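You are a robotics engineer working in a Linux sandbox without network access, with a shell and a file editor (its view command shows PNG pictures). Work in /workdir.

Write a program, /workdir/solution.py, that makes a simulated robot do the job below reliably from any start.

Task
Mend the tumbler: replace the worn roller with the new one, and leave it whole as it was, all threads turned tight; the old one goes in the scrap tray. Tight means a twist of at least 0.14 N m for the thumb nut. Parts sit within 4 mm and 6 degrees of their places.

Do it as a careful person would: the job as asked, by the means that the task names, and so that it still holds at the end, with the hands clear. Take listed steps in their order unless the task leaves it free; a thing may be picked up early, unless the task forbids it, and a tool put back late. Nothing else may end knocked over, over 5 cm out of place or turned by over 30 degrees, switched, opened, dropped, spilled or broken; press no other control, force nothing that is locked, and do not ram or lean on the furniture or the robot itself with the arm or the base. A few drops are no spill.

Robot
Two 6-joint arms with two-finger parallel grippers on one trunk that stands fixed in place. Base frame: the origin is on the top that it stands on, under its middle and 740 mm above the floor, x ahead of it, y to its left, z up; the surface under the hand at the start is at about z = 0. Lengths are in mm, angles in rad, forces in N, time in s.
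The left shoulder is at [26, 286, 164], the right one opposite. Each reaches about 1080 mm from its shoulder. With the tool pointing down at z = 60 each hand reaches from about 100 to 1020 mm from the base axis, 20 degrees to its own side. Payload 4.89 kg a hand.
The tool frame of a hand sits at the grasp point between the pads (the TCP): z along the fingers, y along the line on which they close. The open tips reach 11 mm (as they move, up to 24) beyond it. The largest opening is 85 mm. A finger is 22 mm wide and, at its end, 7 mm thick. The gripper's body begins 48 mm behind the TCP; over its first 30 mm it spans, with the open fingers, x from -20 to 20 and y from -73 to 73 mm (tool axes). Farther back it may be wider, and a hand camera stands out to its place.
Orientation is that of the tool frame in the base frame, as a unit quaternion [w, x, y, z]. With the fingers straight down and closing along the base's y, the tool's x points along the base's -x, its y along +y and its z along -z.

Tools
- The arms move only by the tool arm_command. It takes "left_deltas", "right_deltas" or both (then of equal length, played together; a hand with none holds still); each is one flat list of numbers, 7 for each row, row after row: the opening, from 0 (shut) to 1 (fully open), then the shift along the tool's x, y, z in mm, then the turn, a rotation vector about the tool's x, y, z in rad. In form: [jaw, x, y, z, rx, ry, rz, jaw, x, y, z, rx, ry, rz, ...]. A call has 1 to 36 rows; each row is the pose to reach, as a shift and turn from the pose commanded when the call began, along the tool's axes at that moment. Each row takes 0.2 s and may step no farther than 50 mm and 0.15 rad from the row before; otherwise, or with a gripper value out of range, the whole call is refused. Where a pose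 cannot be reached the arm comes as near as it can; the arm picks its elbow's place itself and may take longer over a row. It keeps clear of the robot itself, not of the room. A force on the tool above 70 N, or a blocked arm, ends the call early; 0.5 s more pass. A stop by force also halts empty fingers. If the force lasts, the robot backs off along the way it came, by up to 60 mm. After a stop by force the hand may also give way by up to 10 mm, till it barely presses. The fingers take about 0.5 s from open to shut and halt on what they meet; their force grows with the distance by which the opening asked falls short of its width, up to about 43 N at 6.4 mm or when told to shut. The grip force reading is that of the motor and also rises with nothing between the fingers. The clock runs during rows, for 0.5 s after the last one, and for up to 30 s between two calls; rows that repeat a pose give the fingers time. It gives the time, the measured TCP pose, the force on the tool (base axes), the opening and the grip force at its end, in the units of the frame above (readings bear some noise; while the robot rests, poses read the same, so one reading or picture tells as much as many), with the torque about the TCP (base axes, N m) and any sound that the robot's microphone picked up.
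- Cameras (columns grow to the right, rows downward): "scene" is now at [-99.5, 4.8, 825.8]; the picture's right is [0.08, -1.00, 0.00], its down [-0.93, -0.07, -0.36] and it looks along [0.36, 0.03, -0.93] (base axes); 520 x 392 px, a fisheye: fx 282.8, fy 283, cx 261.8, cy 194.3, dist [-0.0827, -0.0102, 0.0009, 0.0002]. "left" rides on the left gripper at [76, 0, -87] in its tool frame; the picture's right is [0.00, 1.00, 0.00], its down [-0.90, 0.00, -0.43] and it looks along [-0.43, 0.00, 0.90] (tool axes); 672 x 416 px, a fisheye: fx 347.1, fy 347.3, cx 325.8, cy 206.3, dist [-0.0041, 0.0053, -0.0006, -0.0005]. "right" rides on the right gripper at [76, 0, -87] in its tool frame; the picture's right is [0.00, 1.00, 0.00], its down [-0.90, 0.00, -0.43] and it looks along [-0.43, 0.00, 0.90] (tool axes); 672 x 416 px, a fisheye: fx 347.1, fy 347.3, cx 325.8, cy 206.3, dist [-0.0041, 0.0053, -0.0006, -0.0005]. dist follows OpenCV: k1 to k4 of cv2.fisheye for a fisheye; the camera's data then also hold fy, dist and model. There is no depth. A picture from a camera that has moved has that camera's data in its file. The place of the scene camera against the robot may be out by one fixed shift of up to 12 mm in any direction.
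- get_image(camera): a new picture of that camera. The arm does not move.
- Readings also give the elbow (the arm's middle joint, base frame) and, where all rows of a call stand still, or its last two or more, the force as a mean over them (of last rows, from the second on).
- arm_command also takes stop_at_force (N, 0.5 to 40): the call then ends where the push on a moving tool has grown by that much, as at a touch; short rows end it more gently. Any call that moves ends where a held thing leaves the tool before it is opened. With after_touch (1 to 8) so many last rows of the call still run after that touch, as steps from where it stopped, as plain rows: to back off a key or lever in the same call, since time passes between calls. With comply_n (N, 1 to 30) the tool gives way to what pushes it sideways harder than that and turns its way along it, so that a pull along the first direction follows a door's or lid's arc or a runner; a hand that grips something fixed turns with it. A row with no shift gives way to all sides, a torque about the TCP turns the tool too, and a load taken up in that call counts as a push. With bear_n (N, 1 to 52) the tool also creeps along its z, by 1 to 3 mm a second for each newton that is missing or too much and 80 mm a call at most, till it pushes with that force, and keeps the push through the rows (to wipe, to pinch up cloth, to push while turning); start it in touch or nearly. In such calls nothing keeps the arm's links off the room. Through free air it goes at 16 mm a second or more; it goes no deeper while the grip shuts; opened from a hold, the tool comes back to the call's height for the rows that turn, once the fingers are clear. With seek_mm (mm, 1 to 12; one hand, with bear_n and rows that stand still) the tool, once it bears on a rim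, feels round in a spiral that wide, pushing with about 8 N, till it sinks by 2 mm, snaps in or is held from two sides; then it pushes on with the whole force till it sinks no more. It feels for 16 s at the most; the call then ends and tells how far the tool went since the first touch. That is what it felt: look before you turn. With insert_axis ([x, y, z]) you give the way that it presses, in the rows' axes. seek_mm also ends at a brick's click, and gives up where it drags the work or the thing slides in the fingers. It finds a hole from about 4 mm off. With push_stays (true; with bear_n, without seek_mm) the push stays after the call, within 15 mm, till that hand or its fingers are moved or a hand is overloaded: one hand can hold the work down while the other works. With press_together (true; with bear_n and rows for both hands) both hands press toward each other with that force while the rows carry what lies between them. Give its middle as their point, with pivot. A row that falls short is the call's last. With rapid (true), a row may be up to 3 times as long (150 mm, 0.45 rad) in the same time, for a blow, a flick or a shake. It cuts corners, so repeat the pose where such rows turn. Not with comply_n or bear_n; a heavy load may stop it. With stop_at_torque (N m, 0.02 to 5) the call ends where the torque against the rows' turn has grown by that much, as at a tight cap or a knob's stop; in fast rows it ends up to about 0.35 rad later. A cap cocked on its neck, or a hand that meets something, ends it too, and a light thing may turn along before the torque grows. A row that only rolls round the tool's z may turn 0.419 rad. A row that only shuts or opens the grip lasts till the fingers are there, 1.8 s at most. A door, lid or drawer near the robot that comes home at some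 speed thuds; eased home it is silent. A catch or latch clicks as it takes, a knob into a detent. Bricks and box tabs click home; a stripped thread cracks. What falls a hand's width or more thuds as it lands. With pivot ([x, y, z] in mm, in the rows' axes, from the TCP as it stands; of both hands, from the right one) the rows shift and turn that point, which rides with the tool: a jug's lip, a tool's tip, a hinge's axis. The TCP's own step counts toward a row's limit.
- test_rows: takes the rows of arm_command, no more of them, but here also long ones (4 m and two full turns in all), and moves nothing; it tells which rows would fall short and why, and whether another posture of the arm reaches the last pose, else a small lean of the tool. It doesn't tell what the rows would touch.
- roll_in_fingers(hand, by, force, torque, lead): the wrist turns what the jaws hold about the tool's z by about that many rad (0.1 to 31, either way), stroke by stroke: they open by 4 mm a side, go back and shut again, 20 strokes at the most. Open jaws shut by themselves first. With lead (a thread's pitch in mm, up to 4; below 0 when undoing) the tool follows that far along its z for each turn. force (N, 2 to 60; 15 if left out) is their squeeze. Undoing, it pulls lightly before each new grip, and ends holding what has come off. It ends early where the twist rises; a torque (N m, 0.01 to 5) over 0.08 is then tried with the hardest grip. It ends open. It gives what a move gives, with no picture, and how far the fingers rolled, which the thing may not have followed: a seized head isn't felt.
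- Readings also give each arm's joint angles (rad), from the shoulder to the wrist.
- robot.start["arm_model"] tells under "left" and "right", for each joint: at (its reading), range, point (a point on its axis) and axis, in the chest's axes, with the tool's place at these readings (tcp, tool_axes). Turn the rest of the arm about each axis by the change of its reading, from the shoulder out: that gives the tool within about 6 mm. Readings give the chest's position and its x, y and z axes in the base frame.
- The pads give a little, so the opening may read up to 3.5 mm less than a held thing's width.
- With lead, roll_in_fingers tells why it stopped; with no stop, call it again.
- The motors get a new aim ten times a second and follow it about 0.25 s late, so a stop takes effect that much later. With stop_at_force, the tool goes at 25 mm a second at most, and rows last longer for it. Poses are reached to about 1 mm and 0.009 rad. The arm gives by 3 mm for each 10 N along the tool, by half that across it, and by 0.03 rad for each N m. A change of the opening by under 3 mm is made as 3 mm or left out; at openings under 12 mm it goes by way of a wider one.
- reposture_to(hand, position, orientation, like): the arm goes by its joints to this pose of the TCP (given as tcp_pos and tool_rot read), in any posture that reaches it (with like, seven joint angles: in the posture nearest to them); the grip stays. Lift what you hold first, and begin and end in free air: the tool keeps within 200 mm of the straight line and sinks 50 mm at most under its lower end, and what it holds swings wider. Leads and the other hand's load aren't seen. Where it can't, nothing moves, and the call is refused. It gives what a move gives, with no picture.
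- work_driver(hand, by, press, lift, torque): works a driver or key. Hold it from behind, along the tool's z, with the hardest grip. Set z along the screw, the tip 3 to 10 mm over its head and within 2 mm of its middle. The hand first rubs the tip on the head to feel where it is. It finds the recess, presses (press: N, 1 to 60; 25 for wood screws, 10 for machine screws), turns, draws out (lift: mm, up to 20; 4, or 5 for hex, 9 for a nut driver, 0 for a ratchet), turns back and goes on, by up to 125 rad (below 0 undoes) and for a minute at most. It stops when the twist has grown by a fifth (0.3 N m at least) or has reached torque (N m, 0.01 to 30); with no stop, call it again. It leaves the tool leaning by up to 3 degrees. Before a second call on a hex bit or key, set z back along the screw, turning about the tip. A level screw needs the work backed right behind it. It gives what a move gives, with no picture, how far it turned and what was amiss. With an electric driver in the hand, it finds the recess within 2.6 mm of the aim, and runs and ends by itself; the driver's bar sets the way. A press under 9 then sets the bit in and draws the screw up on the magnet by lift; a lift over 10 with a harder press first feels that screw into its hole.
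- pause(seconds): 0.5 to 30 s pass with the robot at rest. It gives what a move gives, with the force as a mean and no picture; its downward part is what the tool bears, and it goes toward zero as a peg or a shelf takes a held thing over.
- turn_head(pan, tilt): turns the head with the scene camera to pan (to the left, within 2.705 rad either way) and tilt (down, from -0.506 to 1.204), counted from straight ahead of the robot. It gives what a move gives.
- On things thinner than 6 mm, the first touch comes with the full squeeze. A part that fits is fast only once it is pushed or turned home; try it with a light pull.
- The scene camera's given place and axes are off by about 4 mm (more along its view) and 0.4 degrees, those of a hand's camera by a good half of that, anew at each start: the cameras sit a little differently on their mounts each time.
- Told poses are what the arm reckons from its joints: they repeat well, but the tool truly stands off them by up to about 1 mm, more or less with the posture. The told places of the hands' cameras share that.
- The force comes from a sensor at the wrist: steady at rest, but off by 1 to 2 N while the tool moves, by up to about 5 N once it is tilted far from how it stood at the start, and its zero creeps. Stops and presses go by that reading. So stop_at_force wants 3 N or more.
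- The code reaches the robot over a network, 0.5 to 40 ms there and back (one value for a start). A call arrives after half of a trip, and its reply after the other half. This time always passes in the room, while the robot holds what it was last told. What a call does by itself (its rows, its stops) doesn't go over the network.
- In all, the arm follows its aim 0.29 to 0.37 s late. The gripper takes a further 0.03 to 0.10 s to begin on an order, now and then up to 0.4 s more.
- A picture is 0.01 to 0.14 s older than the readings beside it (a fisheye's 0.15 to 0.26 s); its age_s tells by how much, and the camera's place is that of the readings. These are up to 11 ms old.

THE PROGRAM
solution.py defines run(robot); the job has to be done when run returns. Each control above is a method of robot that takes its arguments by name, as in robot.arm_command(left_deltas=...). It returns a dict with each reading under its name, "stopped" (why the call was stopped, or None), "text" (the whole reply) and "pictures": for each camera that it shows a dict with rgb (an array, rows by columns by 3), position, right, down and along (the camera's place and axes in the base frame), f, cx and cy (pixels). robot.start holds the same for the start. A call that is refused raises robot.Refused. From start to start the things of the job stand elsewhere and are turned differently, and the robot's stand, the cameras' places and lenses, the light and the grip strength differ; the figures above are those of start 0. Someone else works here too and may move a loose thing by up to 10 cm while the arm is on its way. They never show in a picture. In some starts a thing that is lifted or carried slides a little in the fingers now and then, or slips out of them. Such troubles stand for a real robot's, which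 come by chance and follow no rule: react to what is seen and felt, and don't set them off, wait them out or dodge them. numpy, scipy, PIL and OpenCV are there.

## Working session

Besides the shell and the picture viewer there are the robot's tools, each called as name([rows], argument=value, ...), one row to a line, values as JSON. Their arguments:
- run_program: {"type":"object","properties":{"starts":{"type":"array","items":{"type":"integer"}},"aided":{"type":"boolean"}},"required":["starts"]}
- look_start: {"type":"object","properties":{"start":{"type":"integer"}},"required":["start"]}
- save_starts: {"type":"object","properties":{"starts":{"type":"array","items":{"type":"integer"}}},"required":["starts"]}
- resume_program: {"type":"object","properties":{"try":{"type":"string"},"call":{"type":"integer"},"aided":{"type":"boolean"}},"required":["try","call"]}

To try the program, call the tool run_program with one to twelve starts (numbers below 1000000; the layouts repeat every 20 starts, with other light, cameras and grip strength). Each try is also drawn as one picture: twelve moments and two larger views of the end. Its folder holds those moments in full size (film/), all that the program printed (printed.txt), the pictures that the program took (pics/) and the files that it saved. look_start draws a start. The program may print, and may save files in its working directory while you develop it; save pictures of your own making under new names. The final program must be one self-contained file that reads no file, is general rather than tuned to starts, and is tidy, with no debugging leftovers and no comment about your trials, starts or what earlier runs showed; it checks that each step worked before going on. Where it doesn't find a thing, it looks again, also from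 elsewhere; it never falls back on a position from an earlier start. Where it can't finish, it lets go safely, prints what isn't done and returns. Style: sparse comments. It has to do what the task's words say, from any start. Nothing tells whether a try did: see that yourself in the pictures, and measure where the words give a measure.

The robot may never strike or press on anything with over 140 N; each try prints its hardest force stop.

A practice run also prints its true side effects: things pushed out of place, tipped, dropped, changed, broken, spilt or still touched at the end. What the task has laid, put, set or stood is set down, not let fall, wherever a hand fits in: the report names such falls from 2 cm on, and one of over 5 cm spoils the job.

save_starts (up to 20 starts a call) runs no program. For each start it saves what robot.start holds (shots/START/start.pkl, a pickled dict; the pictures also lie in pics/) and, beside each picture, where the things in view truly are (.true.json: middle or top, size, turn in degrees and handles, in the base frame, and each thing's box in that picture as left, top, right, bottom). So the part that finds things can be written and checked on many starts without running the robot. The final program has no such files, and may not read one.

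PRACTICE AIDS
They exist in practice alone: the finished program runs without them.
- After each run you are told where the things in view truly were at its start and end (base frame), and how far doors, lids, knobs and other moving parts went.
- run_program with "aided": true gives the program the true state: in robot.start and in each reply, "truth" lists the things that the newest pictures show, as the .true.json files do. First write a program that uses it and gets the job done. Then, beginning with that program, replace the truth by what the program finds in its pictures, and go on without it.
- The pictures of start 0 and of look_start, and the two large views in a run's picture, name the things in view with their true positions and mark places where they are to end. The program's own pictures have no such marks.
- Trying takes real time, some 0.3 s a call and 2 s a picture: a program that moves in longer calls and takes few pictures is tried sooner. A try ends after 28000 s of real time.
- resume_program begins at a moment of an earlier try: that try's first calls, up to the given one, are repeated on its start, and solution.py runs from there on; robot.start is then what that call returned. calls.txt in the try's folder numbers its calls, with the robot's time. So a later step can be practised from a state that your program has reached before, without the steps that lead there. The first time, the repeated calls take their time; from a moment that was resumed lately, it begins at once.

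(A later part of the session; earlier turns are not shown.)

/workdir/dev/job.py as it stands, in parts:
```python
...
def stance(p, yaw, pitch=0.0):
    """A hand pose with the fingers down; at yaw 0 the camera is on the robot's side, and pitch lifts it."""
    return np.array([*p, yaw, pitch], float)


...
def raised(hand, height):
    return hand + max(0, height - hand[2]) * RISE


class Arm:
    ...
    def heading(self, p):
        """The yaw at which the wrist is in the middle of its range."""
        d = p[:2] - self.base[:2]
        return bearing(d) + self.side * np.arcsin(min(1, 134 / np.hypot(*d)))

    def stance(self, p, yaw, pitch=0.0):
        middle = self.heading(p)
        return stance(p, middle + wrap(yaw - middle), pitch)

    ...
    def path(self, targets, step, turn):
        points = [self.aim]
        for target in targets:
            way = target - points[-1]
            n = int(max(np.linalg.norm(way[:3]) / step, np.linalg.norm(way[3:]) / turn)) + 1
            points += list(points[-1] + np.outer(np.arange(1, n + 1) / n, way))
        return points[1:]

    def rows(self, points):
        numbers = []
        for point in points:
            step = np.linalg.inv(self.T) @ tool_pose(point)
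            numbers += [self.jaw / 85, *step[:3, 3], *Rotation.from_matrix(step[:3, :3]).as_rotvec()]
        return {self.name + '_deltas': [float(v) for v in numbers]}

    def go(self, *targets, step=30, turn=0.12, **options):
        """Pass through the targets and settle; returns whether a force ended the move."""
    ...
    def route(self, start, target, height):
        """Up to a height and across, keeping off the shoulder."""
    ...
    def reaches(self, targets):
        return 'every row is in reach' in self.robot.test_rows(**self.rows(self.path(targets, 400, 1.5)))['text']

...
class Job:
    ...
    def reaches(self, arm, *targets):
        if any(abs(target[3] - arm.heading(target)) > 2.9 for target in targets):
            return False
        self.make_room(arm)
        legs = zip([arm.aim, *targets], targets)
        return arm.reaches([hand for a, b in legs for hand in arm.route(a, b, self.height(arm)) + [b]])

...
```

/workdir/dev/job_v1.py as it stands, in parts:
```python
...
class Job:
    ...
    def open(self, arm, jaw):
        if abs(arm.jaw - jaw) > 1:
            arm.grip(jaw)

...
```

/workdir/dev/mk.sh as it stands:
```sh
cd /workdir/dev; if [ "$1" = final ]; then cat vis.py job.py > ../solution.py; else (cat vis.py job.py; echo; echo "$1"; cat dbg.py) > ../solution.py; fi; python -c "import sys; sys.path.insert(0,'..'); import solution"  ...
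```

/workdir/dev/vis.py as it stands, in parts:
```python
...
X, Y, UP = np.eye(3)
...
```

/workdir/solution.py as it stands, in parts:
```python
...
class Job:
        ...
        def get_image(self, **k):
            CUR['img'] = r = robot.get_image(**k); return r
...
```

run_program(starts=[8,9,13,14,15,17,1,0], aided=true)

```text
start 8: the program ran to its end; ended at 11662 s after 4941 calls; force stops 0; side effects: none; picture: runs/015_start8/film.png
truly, at the start (base frame, mm): rock tumbler base middle [417.0, -61.0, 51.0], turned -81.0 degrees; black idle roller middle [438.0, -53.0, 70.0], turned -81.0 degrees; new roller middle [226.0, 224.0, 12.0], turned -83.0 degrees; bearing keeper middle [406.0, 5.0, 83.0], turned -81.0 degrees; bearing keeper middle [426.0, -117.0, 83.0], turned -81.0 degrees; tumbler barrel middle [416.0, -56.0, 101.0], turned -81.0 degrees; thumb nut middle [406.0, 5.0, 97.0], turned -81.0 degrees; thumb nut middle [426.0, -117.0, 97.0], turned -81.0 degrees; worn roller middle [395.0, -64.0, 70.0], turned -81.0 degrees; scrap tray top [401.0, 165.0, 4.0], turned -90.0 degrees; leaflet middle [615.0, -39.0, 133.0], turned -89.0 degrees; scrap tray middle [401.0, 165.0, 14.0], turned -90.0 degrees; purple amethyst sprig middle [488.0, -490.0, 36.0], turned -90.0 degrees; orange carnelian sprig middle [427.0, -490.0, 36.0], turned -90.0 degrees; steel parts tray middle [351.0, -295.0, 7.0], turned -90.0 degrees; roller cradle middle [281.0, 155.0, 13.0], turned -90.0 degrees
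truly, at the end (base frame, mm): rock tumbler base middle [416.0, -61.0, 51.0], turned -81.0 degrees; black idle roller middle [437.0, -53.0, 70.0], turned -81.0 degrees; new roller middle [394.0, -64.0, 70.0], turned -81.0 degrees; bearing keeper middle [390.0, 43.0, 20.0], turned 1.0 degrees; bearing keeper middle [425.0, -118.0, 83.0], turned -81.0 degrees; tumbler barrel middle [375.0, -275.0, 31.0], turned 4.0 degrees; thumb nut middle [395.0, 43.0, 6.0], turned -81.0 degrees; thumb nut middle [389.0, -175.0, 11.0], turned -64.0 degrees; worn roller middle [400.0, 169.0, 16.0], turned 90.0 degrees; scrap tray top [401.0, 166.0, 4.0], turned -90.0 degrees; orange carnelian sprig middle [427.0, -490.0, 36.0], turned -90.0 degrees; orange carnelian sprig middle [366.0, -490.0, 36.0], turned -90.0 degrees; purple amethyst sprig middle [488.0, -490.0, 36.0], turned -90.0 degrees; green aventurine sprig middle [305.0, -490.0, 36.0], turned -90.0 degrees; green aventurine sprig middle [427.0, -550.0, 36.0], turned -90.0 degrees; yellow citrine sprig middle [366.0, -550.0, 36.0], turned -90.0 degrees
remove keeper: it does not keep still; remove keeper: it does not keep still; remove keeper: it does not keep still; remove keeper: it does not keep still; remove keeper: it does not keep still; Stopped: too many tries have failed. Not done: remove keeper, remove k

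start 9: the program ran to its end; ended at 1668 s after 643 calls; force stops 0; side effects: none; picture: runs/015_start9/film.png
truly, at the start (base frame, mm): rock tumbler base middle [217.0, -13.0, 51.0], turned -89.0 degrees; black idle roller middle [239.0, -8.0, 70.0], turned -89.0 degrees; new roller middle [221.0, 187.0, 17.0], turned 161.0 degrees; bearing keeper middle [216.0, 54.0, 83.0], turned -89.0 degrees; bearing keeper middle [218.0, -70.0, 83.0], turned -89.0 degrees; tumbler barrel middle [217.0, -8.0, 101.0], turned -89.0 degrees; thumb nut middle [216.0, 54.0, 97.0], turned -89.0 degrees; thumb nut middle [218.0, -70.0, 97.0], turned -89.0 degrees; worn roller middle [195.0, -13.0, 70.0], turned -89.0 degrees; scrap tray top [416.0, 99.0, 4.0], turned 83.0 degrees; leaflet middle [615.0, -87.0, 133.0], turned -90.0 degrees; steel parts tray middle [351.0, -295.0, 7.0], turned -90.0 degrees; purple amethyst sprig middle [488.0, -490.0, 36.0], turned -90.0 degrees; orange carnelian sprig middle [427.0, -490.0, 36.0], turned -90.0 degrees; orange carnelian sprig middle [366.0, -490.0, 36.0], turned -90.0 degrees; scrap tray middle [416.0, 99.0, 14.0], turned 83.0 degrees
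truly, at the end (base frame, mm): rock tumbler base middle [215.0, -15.0, 51.0], turned -90.0 degrees; black idle roller middle [237.0, -10.0, 70.0], turned -90.0 degrees; new roller middle [193.0, -14.0, 70.0], turned -90.0 degrees; bearing keeper middle [215.0, 52.0, 83.0], turned -91.0 degrees; bearing keeper middle [215.0, -72.0, 83.0], turned -91.0 degrees; tumbler barrel middle [215.0, -10.0, 100.0], turned -90.0 degrees; thumb nut middle [215.0, 52.0, 97.0], turned 119.0 degrees; thumb nut middle [215.0, -72.0, 97.0], turned -170.0 degrees; worn roller middle [415.0, 102.0, 16.0], turned 83.0 degrees; scrap tray top [416.0, 99.0, 4.0], turned 83.0 degrees; orange carnelian sprig middle [427.0, -490.0, 36.0], turned -90.0 degrees; orange carnelian sprig middle [366.0, -490.0, 36.0], turned -90.0 degrees; purple amethyst sprig middle [488.0, -490.0, 36.0], turned -90.0 degrees; green aventurine sprig middle [305.0, -490.0, 36.0], turned -90.0 degrees; green aventurine sprig middle [427.0, -550.0, 36.0], turned -90.0 degrees; yellow citrine sprig middle [366.0, -550.0, 36.0], turned -90.0 degrees
install thumb nut: it does not keep still; install thumb nut: it does not keep still; install thumb nut: the fingers met something; install thumb nut: the fingers met something; install thumb nut: the fingers met something; The tumbler is mended.

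start 13: the program ran to its end; ended at 1248 s after 342 calls; force stops 0; side effects: none; picture: runs/015_start13/film.png
truly, at the start (base frame, mm): rock tumbler base middle [187.0, -21.0, 51.0], turned -110.0 degrees; black idle roller middle [210.0, -24.0, 70.0], turned -110.0 degrees; new roller middle [387.0, -52.0, 12.0], turned 126.0 degrees; bearing keeper middle [211.0, 42.0, 83.0], turned -110.0 degrees; bearing keeper middle [168.0, -74.0, 83.0], turned -110.0 degrees; tumbler barrel middle [189.0, -16.0, 101.0], turned -110.0 degrees; thumb nut middle [211.0, 42.0, 97.0], turned -110.0 degrees; thumb nut middle [168.0, -74.0, 97.0], turned -110.0 degrees; worn roller middle [167.0, -13.0, 70.0], turned -110.0 degrees; scrap tray top [401.0, 165.0, 4.0], turned -90.0 degrees; leaflet middle [582.0, -38.0, 133.0], turned -91.0 degrees; scrap tray middle [401.0, 165.0, 14.0], turned -90.0 degrees; purple amethyst sprig middle [488.0, -490.0, 36.0], turned -90.0 degrees; orange carnelian sprig middle [427.0, -490.0, 36.0], turned -90.0 degrees; leaflet middle [630.0, -600.0, 133.0], turned -90.0 degrees; steel parts tray middle [351.0, -295.0, 7.0], turned -90.0 degrees
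truly, at the end (base frame, mm): rock tumbler base middle [186.0, -22.0, 51.0], turned -111.0 degrees; black idle roller middle [209.0, -26.0, 70.0], turned -111.0 degrees; new roller middle [165.0, -14.0, 70.0], turned -111.0 degrees; bearing keeper middle [210.0, 40.0, 83.0], turned -111.0 degrees; bearing keeper middle [165.0, -76.0, 83.0], turned -111.0 degrees; tumbler barrel middle [188.0, -19.0, 100.0], turned -111.0 degrees; thumb nut middle [210.0, 40.0, 97.0], turned 124.0 degrees; thumb nut middle [166.0, -76.0, 97.0], turned 141.0 degrees; worn roller middle [399.0, 170.0, 16.0], turned 90.0 degrees; scrap tray top [401.0, 165.0, 4.0], turned -90.0 degrees; orange carnelian sprig middle [427.0, -490.0, 36.0], turned -90.0 degrees; orange carnelian sprig middle [366.0, -490.0, 36.0], turned -90.0 degrees; purple amethyst sprig middle [488.0, -490.0, 36.0], turned -90.0 degrees; green aventurine sprig middle [305.0, -490.0, 36.0], turned -90.0 degrees; green aventurine sprig middle [427.0, -550.0, 36.0], turned -90.0 degrees; yellow citrine sprig middle [366.0, -550.0, 36.0], turned -90.0 degrees
remove thumb nut: injected drop; install thumb nut: it is not between the fingers; install thumb nut: injected drop; The tumbler is mended.

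start 14: the program ran to its end; ended at 887 s after 315 calls; force stops 1, the hardest at 70 N; side effects: none; picture: runs/015_start14/film.png
truly, at the start (base frame, mm): rock tumbler base middle [399.0, -74.0, 51.0], turned -95.0 degrees; black idle roller middle [422.0, -72.0, 70.0], turned -95.0 degrees; new roller middle [156.0, 85.0, 12.0], turned 86.0 degrees; bearing keeper middle [405.0, -7.0, 83.0], turned -95.0 degrees; bearing keeper middle [394.0, -131.0, 83.0], turned -95.0 degrees; tumbler barrel middle [400.0, -69.0, 101.0], turned -95.0 degrees; thumb nut middle [405.0, -8.0, 97.0], turned -95.0 degrees; thumb nut middle [394.0, -131.0, 97.0], turned -95.0 degrees; worn roller middle [378.0, -72.0, 70.0], turned -95.0 degrees; scrap tray top [375.0, 184.0, 4.0], turned 94.0 degrees; leaflet middle [601.0, -51.0, 133.0], turned -91.0 degrees; steel parts tray middle [351.0, -295.0, 7.0], turned -90.0 degrees; purple amethyst sprig middle [488.0, -490.0, 36.0], turned -90.0 degrees; scrap tray middle [375.0, 184.0, 14.0], turned 94.0 degrees; orange carnelian sprig middle [427.0, -490.0, 36.0], turned -90.0 degrees; orange carnelian sprig middle [366.0, -490.0, 36.0], turned -90.0 degrees
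truly, at the end (base frame, mm): rock tumbler base middle [398.0, -75.0, 51.0], turned -95.0 degrees; black idle roller middle [421.0, -72.0, 70.0], turned -95.0 degrees; new roller middle [376.0, -72.0, 70.0], turned -95.0 degrees; bearing keeper middle [306.0, -281.0, 12.0], turned -90.0 degrees; bearing keeper middle [332.0, -445.0, 8.0], turned -111.0 degrees; tumbler barrel middle [396.0, -250.0, 31.0], turned -153.0 degrees; thumb nut middle [429.0, -318.0, 10.0], turned 89.0 degrees; thumb nut middle [393.0, -182.0, 6.0], turned 123.0 degrees; worn roller middle [376.0, 187.0, 16.0], turned 93.0 degrees; scrap tray top [376.0, 192.0, 4.0], turned 93.0 degrees; orange carnelian sprig middle [427.0, -490.0, 36.0], turned -90.0 degrees; orange carnelian sprig middle [366.0, -491.0, 36.0], turned -53.0 degrees; purple amethyst sprig middle [488.0, -490.0, 36.0], turned -90.0 degrees; green aventurine sprig middle [305.0, -491.0, 36.0], turned -91.0 degrees; green aventurine sprig middle [427.0, -550.0, 36.0], turned -90.0 degrees; yellow citrine sprig middle [366.0, -550.0, 36.0], turned -90.0 degrees
install keeper: the fingers met something; install keeper: the fingers met something; install keeper: the fingers met something; install keeper: the fingers met something; install keeper: the fingers met something; Stopped: too many tries have failed. Not done: install keeper, install

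start 15: the program ran to its end; ended at 1310 s after 353 calls; force stops 0; side effects: none; picture: runs/015_start15/film.png
truly, at the start (base frame, mm): rock tumbler base middle [233.0, -74.0, 51.0], turned -106.0 degrees; black idle roller middle [256.0, -75.0, 70.0], turned -106.0 degrees; new roller middle [166.0, 135.0, 12.0], turned -21.0 degrees; bearing keeper middle [251.0, -9.0, 83.0], turned -106.0 degrees; bearing keeper middle [218.0, -129.0, 83.0], turned -106.0 degrees; tumbler barrel middle [235.0, -69.0, 101.0], turned -106.0 degrees; thumb nut middle [251.0, -9.0, 97.0], turned -106.0 degrees; thumb nut middle [218.0, -128.0, 97.0], turned -106.0 degrees; worn roller middle [212.0, -67.0, 70.0], turned -106.0 degrees; scrap tray top [401.0, 165.0, 4.0], turned -90.0 degrees; leaflet middle [600.0, -48.0, 133.0], turned -94.0 degrees; scrap tray middle [401.0, 165.0, 14.0], turned -90.0 degrees; steel parts tray middle [351.0, -295.0, 7.0], turned -90.0 degrees; purple amethyst sprig middle [488.0, -490.0, 36.0], turned -90.0 degrees; orange carnelian sprig middle [427.0, -490.0, 36.0], turned -90.0 degrees; orange carnelian sprig middle [366.0, -490.0, 36.0], turned -90.0 degrees
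truly, at the end (base frame, mm): rock tumbler base middle [232.0, -74.0, 51.0], turned -106.0 degrees; black idle roller middle [254.0, -76.0, 70.0], turned -106.0 degrees; new roller middle [210.0, -68.0, 70.0], turned -106.0 degrees; bearing keeper middle [250.0, -9.0, 83.0], turned -106.0 degrees; bearing keeper middle [216.0, -129.0, 83.0], turned -106.0 degrees; tumbler barrel middle [233.0, -69.0, 100.0], turned -106.0 degrees; thumb nut middle [250.0, -10.0, 97.0], turned 51.0 degrees; thumb nut middle [216.0, -129.0, 97.0], turned -67.0 degrees; worn roller middle [400.0, 170.0, 16.0], turned 90.0 degrees; scrap tray top [401.0, 165.0, 4.0], turned -90.0 degrees; orange carnelian sprig middle [427.0, -490.0, 36.0], turned -90.0 degrees; orange carnelian sprig middle [366.0, -490.0, 36.0], turned -90.0 degrees; purple amethyst sprig middle [488.0, -490.0, 36.0], turned -90.0 degrees; green aventurine sprig middle [305.0, -490.0, 36.0], turned -90.0 degrees; green aventurine sprig middle [427.0, -550.0, 36.0], turned -90.0 degrees; yellow citrine sprig middle [366.0, -550.0, 36.0], turned -90.0 degrees
remove barrel: injected drop; remove thumb nut: injected drop; remove keeper: injected drop; install keeper: it is not between the fingers; The tumbler is mended.

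start 17: the program ran to its end; ended at 638 s after 172 calls; force stops 0; side effects: none; picture: runs/015_start17/film.png
truly, at the start (base frame, mm): rock tumbler base middle [366.0, -13.0, 51.0], turned -52.0 degrees; black idle roller middle [381.0, 5.0, 70.0], turned -52.0 degrees; new roller middle [144.0, 219.0, 16.0], turned 27.0 degrees; bearing keeper middle [325.0, 41.0, 83.0], turned -52.0 degrees; bearing keeper middle [401.0, -58.0, 83.0], turned -52.0 degrees; tumbler barrel middle [363.0, -9.0, 101.0], turned -52.0 degrees; thumb nut middle [325.0, 41.0, 97.0], turned -52.0 degrees; thumb nut middle [401.0, -58.0, 97.0], turned -52.0 degrees; worn roller middle [349.0, -26.0, 70.0], turned -52.0 degrees; scrap tray top [401.0, 215.0, 4.0], turned -90.0 degrees; leaflet middle [581.0, 16.0, 133.0], turned -90.0 degrees; scrap tray middle [401.0, 215.0, 14.0], turned -90.0 degrees; steel parts tray middle [351.0, -245.0, 7.0], turned -90.0 degrees; purple amethyst sprig middle [488.0, -440.0, 36.0], turned -90.0 degrees; orange carnelian sprig middle [427.0, -440.0, 36.0], turned -90.0 degrees; orange carnelian sprig middle [366.0, -440.0, 36.0], turned -90.0 degrees
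truly, at the end (base frame, mm): rock tumbler base middle [365.0, -13.0, 51.0], turned -52.0 degrees; black idle roller middle [379.0, 4.0, 70.0], turned -52.0 degrees; new roller middle [144.0, 219.0, 16.0], turned 27.0 degrees; bearing keeper middle [312.0, -224.0, 12.0], turned 134.0 degrees; bearing keeper middle [307.0, -191.0, 12.0], turned -90.0 degrees; tumbler barrel middle [402.0, -297.0, 31.0], turned 0.0 degrees; thumb nut middle [426.0, -216.0, 10.0], turned 120.0 degrees; thumb nut middle [390.0, -193.0, 10.0], turned -59.0 degrees; worn roller middle [399.0, 217.0, 16.0], turned 90.0 degrees; scrap tray top [401.0, 215.0, 4.0], turned -90.0 degrees; orange carnelian sprig middle [427.0, -440.0, 36.0], turned -90.0 degrees; orange carnelian sprig middle [366.0, -440.0, 36.0], turned -90.0 degrees; purple amethyst sprig middle [488.0, -440.0, 36.0], turned -90.0 degrees; green aventurine sprig middle [427.0, -500.0, 36.0], turned -90.0 degrees; yellow citrine sprig middle [366.0, -500.0, 36.0], turned -90.0 degrees; red garnet sprig middle [488.0, -500.0, 36.0], turned -90.0 degrees
remove thumb nut: injected drop; remove keeper: injected drop; Stopped: no hand reaches the new roller. Not done: install new roller,

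start 1: the program ran to its end; ended at 1123 s after 552 calls; force stops 0; side effects: none; picture: runs/015_start1/film.png
truly, at the start (base frame, mm): rock tumbler base middle [338.0, -60.0, 51.0], turned -88.0 degrees; black idle roller middle [360.0, -54.0, 70.0], turned -88.0 degrees; new roller middle [162.0, 110.0, 17.0], turned 139.0 degrees; bearing keeper middle [336.0, 8.0, 83.0], turned -88.0 degrees; bearing keeper middle [340.0, -117.0, 83.0], turned -88.0 degrees; tumbler barrel middle [338.0, -55.0, 101.0], turned -88.0 degrees; thumb nut middle [336.0, 7.0, 97.0], turned -88.0 degrees; thumb nut middle [340.0, -117.0, 97.0], turned -88.0 degrees; worn roller middle [316.0, -60.0, 70.0], turned -88.0 degrees; scrap tray top [401.0, 165.0, 4.0], turned -90.0 degrees; leaflet middle [616.0, -9.0, 133.0], turned -91.0 degrees; scrap tray middle [401.0, 165.0, 14.0], turned -90.0 degrees; purple amethyst sprig middle [488.0, -490.0, 36.0], turned -90.0 degrees; steel parts tray middle [351.0, -295.0, 7.0], turned -90.0 degrees; orange carnelian sprig middle [427.0, -490.0, 36.0], turned -90.0 degrees; red garnet sprig middle [488.0, -550.0, 36.0], turned -90.0 degrees
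truly, at the end (base frame, mm): 
install keeper: it does not keep still; install keeper: it does not keep still; install keeper: it does not keep still; install keeper: it does not keep still; install keeper: the fingers met something; Stopped: too many tries have failed. Not done: install keeper, install

start 0: the program ran to its end; ended at 1248 s after 463 calls; force stops 0; side effects: none; picture: runs/015_start0/film.png
truly, at the start (base frame, mm): rock tumbler base middle [397.0, -76.0, 51.0], turned -136.0 degrees; black idle roller middle [416.0, -89.0, 70.0], turned -136.0 degrees; new roller middle [219.0, 15.0, 12.0], turned -86.0 degrees; bearing keeper middle [445.0, -29.0, 83.0], turned -135.0 degrees; bearing keeper middle [357.0, -116.0, 83.0], turned -136.0 degrees; tumbler barrel middle [401.0, -73.0, 101.0], turned -136.0 degrees; thumb nut middle [445.0, -29.0, 97.0], turned -136.0 degrees; thumb nut middle [357.0, -116.0, 97.0], turned -136.0 degrees; worn roller middle [382.0, -60.0, 70.0], turned -136.0 degrees; scrap tray top [401.0, 165.0, 4.0], turned -90.0 degrees; leaflet middle [620.0, -50.0, 133.0], turned -90.0 degrees; purple amethyst sprig middle [488.0, -490.0, 36.0], turned -90.0 degrees; orange carnelian sprig middle [427.0, -490.0, 36.0], turned -90.0 degrees; scrap tray middle [401.0, 165.0, 14.0], turned -90.0 degrees; red garnet sprig middle [488.0, -550.0, 36.0], turned -90.0 degrees; orange carnelian sprig middle [366.0, -490.0, 36.0], turned -90.0 degrees
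truly, at the end (base frame, mm): rock tumbler base middle [396.0, -77.0, 51.0], turned -136.0 degrees; black idle roller middle [415.0, -90.0, 70.0], turned -136.0 degrees; new roller middle [381.0, -61.0, 70.0], turned -136.0 degrees; bearing keeper middle [445.0, -30.0, 83.0], turned -136.0 degrees; bearing keeper middle [355.0, -117.0, 83.0], turned -136.0 degrees; tumbler barrel middle [371.0, -335.0, 31.0], turned 179.0 degrees; thumb nut middle [401.0, -299.0, 15.0], turned -175.0 degrees; thumb nut middle [355.0, -116.0, 97.0], turned 139.0 degrees; worn roller middle [400.0, 169.0, 16.0], turned 90.0 degrees; scrap tray top [401.0, 165.0, 4.0], turned -90.0 degrees; orange carnelian sprig middle [427.0, -490.0, 36.0], turned -90.0 degrees; orange carnelian sprig middle [366.0, -490.0, 36.0], turned -90.0 degrees; purple amethyst sprig middle [488.0, -490.0, 36.0], turned -90.0 degrees; green aventurine sprig middle [305.0, -490.0, 36.0], turned -90.0 degrees; green aventurine sprig middle [427.0, -550.0, 36.0], turned -90.0 degrees; yellow citrine sprig middle [366.0, -550.0, 36.0], turned -90.0 degrees
install thumb nut: it does not keep still; install thumb nut: the fingers met something; install thumb nut: the fingers met something; install thumb nut: the fingers met something; install thumb nut: the fingers met something; Stopped: too many tries have failed. Not done: install thumb nut, tigh
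```

```bash
cd /workdir/runs; for s in 17; do echo "=== $s"; grep -A4 INJECT 015_start$s/out.txt | cut -c1-170; tail -12 015_start$s/out.txt | cut -c1-200; tail -30 015_start$s/calls.txt | cut -c1-200; done; ls -la 015_*/log.pkl
```

```text
=== 17
INJECTED drop thumb nut [ 390.4 -192.8  142.4   -0.    -0. ]
   307 r [ 365.  -227.6  173.9] f [0.1 0.  0. ] gap 33.6 |  ['heard: thud']
remove thumb nut: injected drop
307 == locate thumb nut
  307 #15 sight thumb nut True q [0.77, 0.74, '..', 16, 0.77] [ 389.7 -193.6   10. ] err [-0.3 -0.6 -0. ] 0 tilt 0/0
--
INJECTED drop keeper [ 306.2 -230.6  149.3   -0.    -0. ]
   580 r [ 305.9 -230.5  148. ] f [-0.4  0.4 -0.7] gap 28.0 |  ['heard: thud']
remove keeper: injected drop
580 == locate keeper
  580 #23 sight keeper True q [0.52, 0.48, '..', 28, 0.72] [ 314.3 -223.3   12. ] err [2.3 0.7 0. ] -43 tilt 90/90
589 == remove worn roller
  602 #25 sight tumbler True q [0.56] [361.8 -10.3   0.2] err [-0.1 -1.2  0.2] -0 tilt 0/0
  602 #25 sight worn roller True q [0.51] [  2.1 -22.   68.1] err [ 1.7 -2.3 -1.7] -0 tilt 0/0
  #25 around worn roller left [] yaw -0.92 [ 0.  0.  0. 20.] err [ 1.7 -2.3 -1.7] -0 tilt 0/0
  took [ 0.2 -0.  15.3] gap 19.2
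  617 #26 sight scrap tray True q [0.75] [401.1 215.   -0.2] err [ 0.1  0.  -0.2] 0 tilt 0/0
   628 l [399.5 215.1  31.3] f [-0.5  0.   0.7] gap 19.2 | row 15 (left): the force on the tool changed 
  release at [399.5 215.1  16. ]
  631 #27 sight worn roller True q [0.56] [399.6 213.1  13.9] err [ 0.6  1.1 -1.8] -0 tilt 3/2
631 == install new roller
634 == install new roller
Stopped: no hand reaches the new roller. Not done: install new roller, install keeper, install keeper, install thumb nut, tighten thumb nut, install thumb nut, tighten thumb nut, install barrel
143 611.2 s arm_command
144 613.7 s arm_command
145 613.8 s test_rows
146 617.1 s arm_command
147 617.1 s get_image
148 617.3 s test_rows
149 618.8 s arm_command
150 624.1 s arm_command
151 627.6 s arm_command
152 628.7 s arm_command
153 631.4 s arm_command
154 631.5 s get_image
155 631.6 s test_rows
156 631.7 s test_rows
157 631.7 s test_rows
158 631.8 s test_rows
159 631.8 s test_rows
160 634.3 s arm_command
161 634.3 s test_rows
162 634.4 s test_rows
163 634.4 s test_rows
164 634.4 s test_rows
165 634.5 s test_rows
166 634.5 s test_rows
167 634.5 s test_rows
168 634.6 s test_rows
169 634.6 s test_rows
170 634.7 s test_rows
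171 636.2 s arm_command
172 637.6 s arm_command
-rw-r--r-- 1 agent agent  6653122 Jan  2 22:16 015_start0/log.pkl
-rw-r--r-- 1 agent agent  8503392 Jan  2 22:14 015_start1/log.pkl
-rw-r--r-- 1 agent agent  3884650 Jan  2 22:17 015_start13/log.pkl
-rw-r--r-- 1 agent agent  3717089 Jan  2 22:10 015_start14/log.pkl
-rw-r--r-- 1 agent agent  4923274 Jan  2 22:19 015_start15/log.pkl
-rw-r--r-- 1 agent agent  1961385 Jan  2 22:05 015_start17/log.pkl
-rw-r--r-- 1 agent agent 86939533 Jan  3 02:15 015_start8/log.pkl
-rw-r--r-- 1 agent agent 10450095 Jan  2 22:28 015_start9/log.pkl
```

```bash
cd /workdir/runs; for s in 8 9 14 1 0 13 15; do echo "=== $s"; grep -A4 INJECT 015_start$s/out.txt | grep -v "^--\|injected drop\|==" | cut -c1-150; done
```

```text
=== 8
INJECTED drop barrel [ 406.  -249.7  155.1   -0.5    0. ]
   74 r [ 402.  -314.5  154.4] f [-0.6  0.   0. ] gap 68.0 |  ['heard: thud']
  74 #12 sight barrel True q [0.73, 0.71, '..', 10, 0.73] [ 379.9 -332.9   32. ] err [  2.9 -24.9  -0. ] 0 tilt 0/136
INJECTED drop thumb nut [ 388.  -242.4  142.8    0.    -0. ]
  290 #14 sight thumb nut True q [0.53, 0.54, '..', 20, 0.64] [ 388.2 -175.8   10.5] err [-0.8 -0.8 -0.5] 0 tilt 90/90
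  293 #15 sight thumb nut True q [0.54, 0.48, '..', 20, 0.58] [ 388.9 -175.6   10.5] err [-0.1 -0.6 -0.5] 0 tilt 90/90
INJECTED drop keeper [343.5  53.7 148.9   0.1   0. ]
   580 r [315.1  16.4 149.3] f [-0.5  0.5 -0.2] gap 27.6 |  ['heard: thud']
  586 #24 sight keeper False q [0.22, 0.21, '..', 36, 0.34] [314.9  16.4 125. ] err [-75.1 -26.6 105. ] -85 tilt 0/90
=== 9
INJECTED drop barrel [ 382.5 -316.2  155.5   -0.1   -0. ]
   78 r [ 398.  -347.4  154.1] f [0.1 0.4 0. ] gap 68.0 |  ['heard: thud']
  78 #12 sight barrel True q [0.79, 0.78, 0.41, 0.39] [ 364.4 -282.4   32. ] err [-0.6 -0.4 -0. ] -0 tilt 0/1
INJECTED drop thumb nut [ 406.1 -231.3  142.6    1.6   -0. ]
   279 r [ 407.6 -230.4  141.5] f [-0.2  0.5  0.3] gap 33.1 |  ['heard: thud']
  279 #14 sight thumb nut True q [0.42, 0.4, '..', 8, 0.48] [ 359.  -234.4   14.5] err [ 1.   0.6 -0.5] 0 tilt 90/90
INJECTED drop thumb nut [ 373.  -276.5  174.2    0.5   -0. ]
   490 r [ 350.1 -295.5  189.4] f [-0.1 -0.5  0.1] gap 33.1 |  ['heard: thud']
  490 #17 sight thumb nut True q [0.83, 0.83, '..', 20, 0.83] [ 420.4 -108.5    6. ] err [ 1.4 -1.5 -0. ] 0 tilt 0/0
=== 14
INJECTED drop barrel [ 400.  -277.2  155.1    0.4   -0. ]
   76 r [ 400.6 -346.2  154.7] f [-0.1 -0.3 -0.1] gap 67.9 |  ['heard: thud']
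  76 #12 sight barrel True q [0.61, 0.59, '..', 9, 0.61] [ 396.9 -251.4   32. ] err [ 0.9 -1.4  1. ] -1 tilt 0/0
INJECTED drop thumb nut [ 390.2 -165.9  142.8    2.3   -0. ]
  285 #14 sight thumb nut True q [0.73, 0.73, '..', 15, 0.73] [ 392.6 -181.7    6. ] err [-0.4  0.3 -0. ] 0 tilt 0/0
INJECTED drop keeper [ 334.4 -276.2  176.3   -0.     0. ]
  512 #19 sight keeper True q [0.59, 0.58, '..', 22, 0.65] [ 318.6 -438.2    8. ] err [-1.4  0.8  0. ] 0 tilt 180/180
  520 #20 sight keeper True q [0.6, 0.58, '..', 22, 0.66] [ 318.8 -438.6    8. ] err [-1.2  0.4  0. ] 0 tilt 180/180
=== 1
INJECTED drop barrel [ 351.5 -295.1  190.    -0.     0. ]
   81 r [ 384.1 -329.5  166.8] f [-0.1  0.3  0.7] gap 68.2 |  ['heard: thud']
  81 #13 sight barrel True q [0.78, 0.75, '..', 8, 0.78] [ 354.1 -258.4   32. ] err [ 0.1 10.6 -0. ] 0 tilt 0/61
INJECTED drop thumb nut [ 417.4 -170.9  142.3    2.     0. ]
   498 r [ 418.  -239.1  140.4] f [-0.6  0.8 -0.1] gap 33.1 |  ['heard: thud']
  499 #17 sight thumb nut False q [0.21, 0.21, '..', 15, 0.32] [ 418.  -238.9  121. ] 
INJECTED drop keeper [ 370.6 -325.   119.6   -0.     0. ]
  553 #23 sight keeper True q [0.51, 0.5, '..', 38, 0.74] [ 368.  -355.6   12. ] 
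=== 0
INJECTED drop barrel [ 401.6 -346.3  155.6    0.     0. ]
   81 r [ 402.4 -345.8  156.2] f [-1.  -0.1  0. ] gap 67.6 |  ['heard: thud']
  81 #13 sight barrel True q [0.72, 0.69, '..', 9, 0.72] [ 372.4 -348.    31.9] err [  1.4 -10.   -0.1] 0 tilt 0/31
INJECTED drop thumb nut [ 376.9 -259.5  158.3   -0.    -0. ]
   300 r [ 352.4 -294.6  190.2] f [ 0.4 -0.5  0.2] gap 33.1 |  ['heard: thud']
  300 #15 sight thumb nut True q [0.78, 0.77, '..', 16, 0.78] [ 389.5 -236.4   10. ] err [ 0.5 -0.4 -0. ] 0 tilt 0/0
INJECTED drop thumb nut [ 399.5 -275.5  158.4   -0.    -0. ]
   533 r [ 423.2 -265.7  142.5] f [-0.2 -0.3  1.5] gap 33.1 |  ['heard: thud']
  533 #18 sight thumb nut True q [0.42, 0.39, '..', 20, 0.73] [ 395.6 -297.7   14.5] err [-2.4  1.3 -0.5] 0 tilt 90/90
=== 13
INJECTED drop thumb nut [316.8  36.6 142.2   2.9   0. ]
   520 r [337.8 -23.8 142.2] f [0.  0.3 0. ] gap 33.2 |  ['heard: thud']
  520 #18 sight thumb nut True q [0.69, 0.68, '..', 13, 0.69] [311.2  59.8   6. ] err [ 1.2 -2.2  0. ] 0 tilt 0/0
INJECTED drop thumb nut [257.5  83.7 142.5  -0.3  -0. ]
   984 r [220.5  67.2 142.1] f [0.2 0.4 0. ] gap 32.4 |  ['heard: thud']
  991 #51 sight thumb nut True q [0.79, 0.8, '..', 16, 0.8] [296.3  54.2   6. ] err [ 1.3  0.2 -0. ] 0 tilt 0/180
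=== 15
INJECTED drop barrel [ 383.7 -329.4  167.1   -0.     0. ]
   84 r [ 400.3 -347.3  155.5] f [ 0.  -0.7 -0.2] gap 68.0 |  ['heard: thud']
  84 #13 sight barrel True q [0.79, 0.72, 0.41, 0.26] [ 372.6 -351.9   32. ] err [ 0.6 -6.9 -0. ] -1 tilt 0/60
INJECTED drop thumb nut [ 364.  -277.2  174.2   -0.    -0. ]
   318 r [ 388.8 -242.6  142.1] f [-0.1 -0.3 -0.2] gap 33.2 |  ['heard: thud']
  318 #16 sight thumb nut True q [0.75, 0.74, '..', 17, 0.75] [ 353.8 -290.4   10. ] err [-0.2  0.6 -0. ] 0 tilt 0/0
INJECTED drop keeper [ 217.2 -128.5  149.7   -0.3    0. ]
  560 #21 sight keeper False q [0.17, 0.21, '..', 22, 0.75] [ 202.  -184.4  126. ] err [-15.  -55.4  43. ] 5 tilt 0/0
  569 #22 sight keeper False q [0.13, 0.09, '..', 25, 0.35] [ 202.  -184.4  126. ] err [-15.  -55.4  43. ] 5 tilt 0/0
```

```bash
cd /workdir/dev; cp job.py job_v2.py; cp vis.py vis_v2.py; cat > probe1.py <<'E'

import re
def run(robot):
    job = Job(robot); L, R = job.left, job.right
    for arm in job.arms: arm.go(raised(arm.aim, 330), arm.home, step=45)
    out = open('out.txt', 'w')
    def why(arm, targets):
        t = robot.test_rows(**arm.rows(arm.path(targets, 400, 1.5)))['text']
        return 'ok' if 'every row is in reach' in t else t[:330].replace('\n', ' ')
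    p = np.array([144, 219, 30.])
    for arm in (L, R):
        for yaw in (0.47, 0.47 - np.pi):
            h = arm.stance(p, yaw)
            print(arm.name, h.round(2), why(arm, arm.route(arm.aim, h, 145) + [h]), file=out)
    for pitch in (0, 0.2, 0.4, 0.6):
        for r in (140, 170, 200, 230, 260):
            s = ''
            for turn in np.arange(-3, 3.1, 0.5):
                q = L.base + r * np.array([np.cos(-1.18), np.sin(-1.18), 0]) + 30 * UP
                h = stance(q, L.heading(q) + turn, pitch)
                s += '#' if L.reaches(L.route(L.aim, h, 145) + [h]) else '.'
            print('left pitch', pitch, 'r', r, s, file=out)
    for park in ([420, 400, 330], [560, 250, 400], [330, 620, 330], [150, 740, 340]):
        L.go(L.stance(np.array(park, float), L.heading(np.array(park))), step=45)
        print('park', park, 'heading %.2f' % L.heading(np.array(park)), file=out)
        for y in (300, 260, 220, 180, 140):
            s = ''
            for x in (60, 100, 140, 180, 220, 260):
                for turn in (-2.4, -1.2, 0, 1.2, 2.4):
                    q = np.array([x, y, 30.]); h = stance(q, R.heading(q) + turn)
                    s += '#' if R.reaches(R.route(R.aim, h, 145) + [h]) else '.'
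                s += ' '
            print('  right y', y, s, file=out)
        robot.get_image(camera='scene')
    out.close()
E
cat vis.py job.py probe1.py > ../solution.py
```

```text
(no output)
```

run_program(starts=[17], aided=true)

```text
start 17: the program ran to its end; ended at 42 s after 874 calls; force stops 0; side effects: none; picture: runs/016_start17/film.png
truly, at the start (base frame, mm): rock tumbler base middle [366.0, -13.0, 51.0], turned -52.0 degrees; black idle roller middle [381.0, 5.0, 70.0], turned -52.0 degrees; new roller middle [144.0, 219.0, 16.0], turned 27.0 degrees; bearing keeper middle [325.0, 41.0, 83.0], turned -52.0 degrees; bearing keeper middle [401.0, -58.0, 83.0], turned -52.0 degrees; tumbler barrel middle [363.0, -9.0, 101.0], turned -52.0 degrees; thumb nut middle [325.0, 41.0, 97.0], turned -52.0 degrees; thumb nut middle [401.0, -58.0, 97.0], turned -52.0 degrees; worn roller middle [349.0, -26.0, 70.0], turned -52.0 degrees; scrap tray top [401.0, 215.0, 4.0], turned -90.0 degrees; leaflet middle [581.0, 16.0, 133.0], turned -90.0 degrees; scrap tray middle [401.0, 215.0, 14.0], turned -90.0 degrees; steel parts tray middle [351.0, -245.0, 7.0], turned -90.0 degrees; purple amethyst sprig middle [488.0, -440.0, 36.0], turned -90.0 degrees; orange carnelian sprig middle [427.0, -440.0, 36.0], turned -90.0 degrees; orange carnelian sprig middle [366.0, -440.0, 36.0], turned -90.0 degrees
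truly, at the end (base frame, mm): rock tumbler base middle [366.0, -13.0, 51.0], turned -52.0 degrees; black idle roller middle [381.0, 5.0, 70.0], turned -52.0 degrees; new roller middle [144.0, 219.0, 16.0], turned 27.0 degrees; bearing keeper middle [325.0, 41.0, 83.0], turned -52.0 degrees; bearing keeper middle [401.0, -58.0, 83.0], turned -52.0 degrees; tumbler barrel middle [363.0, -9.0, 101.0], turned -52.0 degrees; thumb nut middle [325.0, 41.0, 97.0], turned -52.0 degrees; thumb nut middle [401.0, -58.0, 97.0], turned -52.0 degrees; worn roller middle [349.0, -26.0, 70.0], turned -52.0 degrees; scrap tray top [401.0, 215.0, 4.0], turned -90.0 degrees; orange carnelian sprig middle [427.0, -440.0, 36.0], turned -90.0 degrees; orange carnelian sprig middle [366.0, -440.0, 36.0], turned -90.0 degrees; purple amethyst sprig middle [488.0, -440.0, 36.0], turned -90.0 degrees; green aventurine sprig middle [427.0, -500.0, 36.0], turned -90.0 degrees; yellow citrine sprig middle [366.0, -500.0, 36.0], turned -90.0 degrees; green aventurine sprig middle [305.0, -440.0, 36.0], turned -90.0 degrees
```

```bash
cd /workdir/runs; cat 016_start17/out.txt; cd ../dev; sh mk.sh ""
```

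```text
left [144.   219.    30.     0.47   0.  ] left hand would fall short: row 4 (row 4: the arm would meet the robot's body; short by 30.0 mm and 0.0 rad; no clear posture reaches the last pose from here; it does with the tool turned by [0.087, 0.244, 0.0] rad about the base axes)
left [144.   219.    30.    -2.67   0.  ] left hand would fall short: row 5 (row 5: the arm would meet the robot's body; short by 30.0 mm and 0.0 rad; no clear posture reaches the last pose from here; it does with the tool turned by [0.227, 0.122, 0.0] rad about the base axes)
right [144.   219.    30.     0.47   0.  ] right hand would fall short: row 3, 4 (row 3: the arm would meet the other arm; short by 80.0 mm and 0.052 rad; no clear posture reaches the last pose from here)
right [144.   219.    30.     3.61   0.  ] right hand would fall short: row 4, 5 (row 4: the arm would meet the other arm; short by 81.0 mm and 1.745 rad; no clear posture reaches the last pose from here)
left pitch 0 r 140 .............
left pitch 0 r 170 .............
left pitch 0 r 200 .............
left pitch 0 r 230 .............
left pitch 0 r 260 .############
left pitch 0.2 r 140 .............
left pitch 0.2 r 170 .............
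left pitch 0.2 r 200 ....##.......
left pitch 0.2 r 230 ...#####.....
left pitch 0.2 r 260 ..#######....
left pitch 0.4 r 140 .............
left pitch 0.4 r 170 ...###.......
left pitch 0.4 r 200 ...####......
left pitch 0.4 r 230 ..######.....
left pitch 0.4 r 260 ..#######....
left pitch 0.6 r 140 ..##.........
left pitch 0.6 r 170 ..####.......
left pitch 0.6 r 200 ..#####......
left pitch 0.6 r 230 ..######.....
left pitch 0.6 r 260 ..#######....
park [420, 400, 330] heading 0.33
  right y 300 ..... ..... ..... ..... ..... ..##. 
  right y 260 ..... ..... ..... ..... ..... #..#. 
  right y 220 ..... ..... ..... ..... ..... #.##. 
  right y 180 ..... ..... ..... ..... .###. ####. 
  right y 140 ..#.. ..##. ..##. .###. ####. ####. 
park [560, 250, 400] heading -0.07
  right y 300 ..... ..... ..... ..... #.##. ####. 
  right y 260 ..... ..... ..... ..... #.##. ####. 
  right y 220 ..... ..... ..... #..#. ####. ####. 
  right y 180 ..... ..... ..... ####. ####. ####. 
  right y 140 ..##. ..##. .###. ####. ####. ####. 
park [330, 620, 330] heading 1.05
  right y 300 ..... ..... ..... ..... ..... ..... 
  right y 260 ..... ..... ..... ..... ..... ..... 
  right y 220 ..... ..... ..... ..... ..... ...#. 
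  right y 180 ..... ..... ..... ..... .###. .###. 
  right y 140 ####. ..... ..... ####. ####. ####. 
park [150, 740, 340] heading 1.71
  right y 300 ..... ..... ..... ..... ..... ..... 
  right y 260 #.#.. ..##. ..... ..... ..... ..... 
  right y 220 ####. ####. ####. ####. ..... ..... 
  right y 180 ####. ####. ####. ####. ####. ####. 
  right y 140 ####. ####. ####. ####. ####. ####. 
1191 ../solution.py
```

```bash
cd /workdir/runs; grep -n "" 015_start0/out.txt | sed -n '/install thumb nut/,$p' | sed -n '18,75p' | cut -c1-175
```

```text
129:   947 r [ 355.4 -116.1  116.1] f [0.  0.6 0.7] gap 33.1 | the twist at the wrist rose to the torque asked for ['fingers rolled: 3.944', 'strokes: 4']
130:  948 #45 sight tumbler True q [0.48, 0.48, 0.37] [400.5 -73.   -0.3] err [ 0.9  0.5 -0.3] 0 tilt 0/0
131:  948 #45 sight thumb nut True q [0.7] [62. -0. 97.] err [ 0.9 -0.1 -0.3] 0 tilt 0/0
132:948 == install thumb nut
133:  954 #46 sight thumb nut True q [0.82, 0.82] [ 400.2 -299.4   14.5] err [ 0.2 -1.4 -0.5] 0 tilt 90/90
134:   960 r [ 398.8 -289.9   65.1] f [ 1.1  1.4 -1.2] gap 30.8 | row 18 (right): the force on the tool change 
135:install thumb nut: the fingers met something
136:960 == install thumb nut
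137:  964 #47 sight thumb nut True q [0.84, 0.84] [ 400.4 -299.1   14.5] err [ 0.4 -0.1 -0.5] 0 tilt 90/90
138:   970 r [ 401.1 -299.5   71.5] f [0.2 0.5 0.7] gap 30.8 | row 17 (right): the force on the tool change 
139:install thumb nut: the fingers met something
140:970 == install thumb nut
141:  973 #48 sight thumb nut True q [0.83, 0.82] [ 400.2 -299.8   14.5] err [ 0.2 -0.8 -0.5] 0 tilt 90/90
142:   979 r [ 398.6 -290.9   65.3] f [ 1.2  1.9 -1.5] gap 30.8 | row 18 (right): the force on the tool change 
143:install thumb nut: the fingers met something
144:979 == install thumb nut
145:  983 #49 sight thumb nut True q [0.78, 0.76] [ 400.3 -299.1   14.5] err [ 0.3 -0.1 -0.5] 0 tilt 90/90
146:   988 r [ 399.7 -299.7   72.4] f [-0.7  0.1  0.4] gap 30.8 | row 17 (right): the force on the tool change 
147:install thumb nut: the fingers met something
148:988 == install thumb nut
149:  992 #50 sight thumb nut True q [0.81, 0.81] [ 400.3 -299.4   14.5] err [ 0.3 -0.4 -0.5] 0 tilt 90/90
150:   998 r [ 398.8 -290.4   64.9] f [ 1.3  2.6 -1.5] gap 30.8 | row 18 (right): the force on the tool change 
151:install thumb nut: the fingers met something
152:998 == install thumb nut
153:  1003 #51 sight thumb nut True q [0.76, 0.69] [ 401.  -298.7   14.5] err [ 1.   0.3 -0.5] 0 tilt 90/90
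154:   1009 r [ 401.4 -299.4   77.2] f [ 0.  -0.1  1.5] gap 22.8 | row 16 (right): the force on the tool change 
155:install thumb nut: the fingers met something
156:1009 == install thumb nut
157:  1014 #52 sight thumb nut True q [0.83, 0.81] [ 400.5 -299.2   14.5] err [ 0.5 -0.2 -0.5] 0 tilt 90/90
158:   1020 r [ 400.6 -299.3   71.7] f [-0.4 -0.2  0.7] gap 31.5 | row 17 (right): the force on the tool change 
159:install thumb nut: the fingers met something
160:1020 == install thumb nut
161:  1026 #53 sight thumb nut True q [0.17, 0.17, '..', 16, 0.48] [ 363.  -299.2   14.5] err [   8.  -183.2  -82.5] 0 tilt 90/0
162:  1029 #54 sight thumb nut True q [0.02, 0.02, '..', 14, 0.54] [ 369.4 -307.4   14.5] err [-30.6  -8.4  -0.5] 0 tilt 90/90
163:   1035 r [ 370.3 -307.5   77.8] f [1.  0.2 1. ] gap 32.0 | row 15 (right): the force on the tool change 
164:install thumb nut: the fingers met something
165:1035 == install thumb nut
166:  1040 #55 sight thumb nut True q [0.22, 0.21, '..', 10, 0.83] [ 400.2 -299.4   14.5] err [ 0.2 -0.4 -0.5] 0 tilt 90/90
167:  1047 #56 sight thumb nut True q [0.81, 0.81] [ 400.5 -299.6   14.5] err [ 0.5 -0.6 -0.5] 0 tilt 90/90
168:   1052 r [ 400.5 -289.6   64.3] f [ 1.4  1.5 -1.2] gap 31.5 | row 19 (right): the force on the tool change 
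169:install thumb nut: the fingers met something
170:1052 == install thumb nut
171:  1060 #57 sight thumb nut True q [0.68, 0.68] [ 401.3 -298.5   14.5] err [ 1.3  0.5 -0.5] 0 tilt 90/90
172:   1066 r [ 400.9 -298.1   75.6] f [0.1 0.  0.6] gap 22.8 | row 16 (right): the force on the tool change 
173:install thumb nut: the fingers met something
174:1066 == install thumb nut
175:  1070 #58 sight thumb nut True q [0.18, 0.17, '..', 16, 0.48] [ 352.1 -299.2   14.5] err [  -2.9 -183.2  -82.5] 0 tilt 90/0
176:  1073 #59 sight thumb nut True q [0.03, 0.03, '..', 14, 0.54] [ 372.2 -310.1   14.5] err [-27.8 -11.1  -0.5] 0 tilt 90/90
177:  1078 #60 sight thumb nut True q [0.19, 0.19, '..', 10, 0.78] [ 400.5 -299.1   14.5] err [ 0.5 -0.1 -0.5] 0 tilt 90/90
178:  1083 #61 sight thumb nut True q [0.8, 0.79] [ 400.4 -299.1   14.5] err [ 0.4 -0.1 -0.5] 0 tilt 90/90
179:   1090 r [ 400.9 -298.6   71.3] f [-1.1 -0.5  0.3] gap 31.5 | row 17 (right): the force on the tool change 
180:install thumb nut: the fingers met something
181:1090 == install thumb nut
182:  1095 #62 sight thumb nut True q [0.18, 0.18, '..', 16, 0.54] [ 352.2 -299.3   14.5] err [  -2.8 -183.3  -82.5] 0 tilt 90/0
183:  1098 #63 sight thumb nut True q [0.04, 0.04, '..', 14, 0.6] [ 369.3 -310.    14.5] err [-30.7 -11.   -0.5] 0 tilt 90/90
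184:  1103 #64 sight thumb nut True q [0.32, 0.51, '..', 9, 0.74] [ 400.5 -299.2   14.5] err [ 0.5 -0.2 -0.5] 0 tilt 90/90
185:  1109 #65 sight thumb nut True q [0.8] [ 400.4 -300.4   14.3] err [ 0.4 -1.4 -0.7] 0 tilt 91/90
186:   1114 r [ 398.9 -291.8   66.5] f [ 1.2  2.2 -0.8] gap 31.5 | row 18 (right): the force on the tool change 
```

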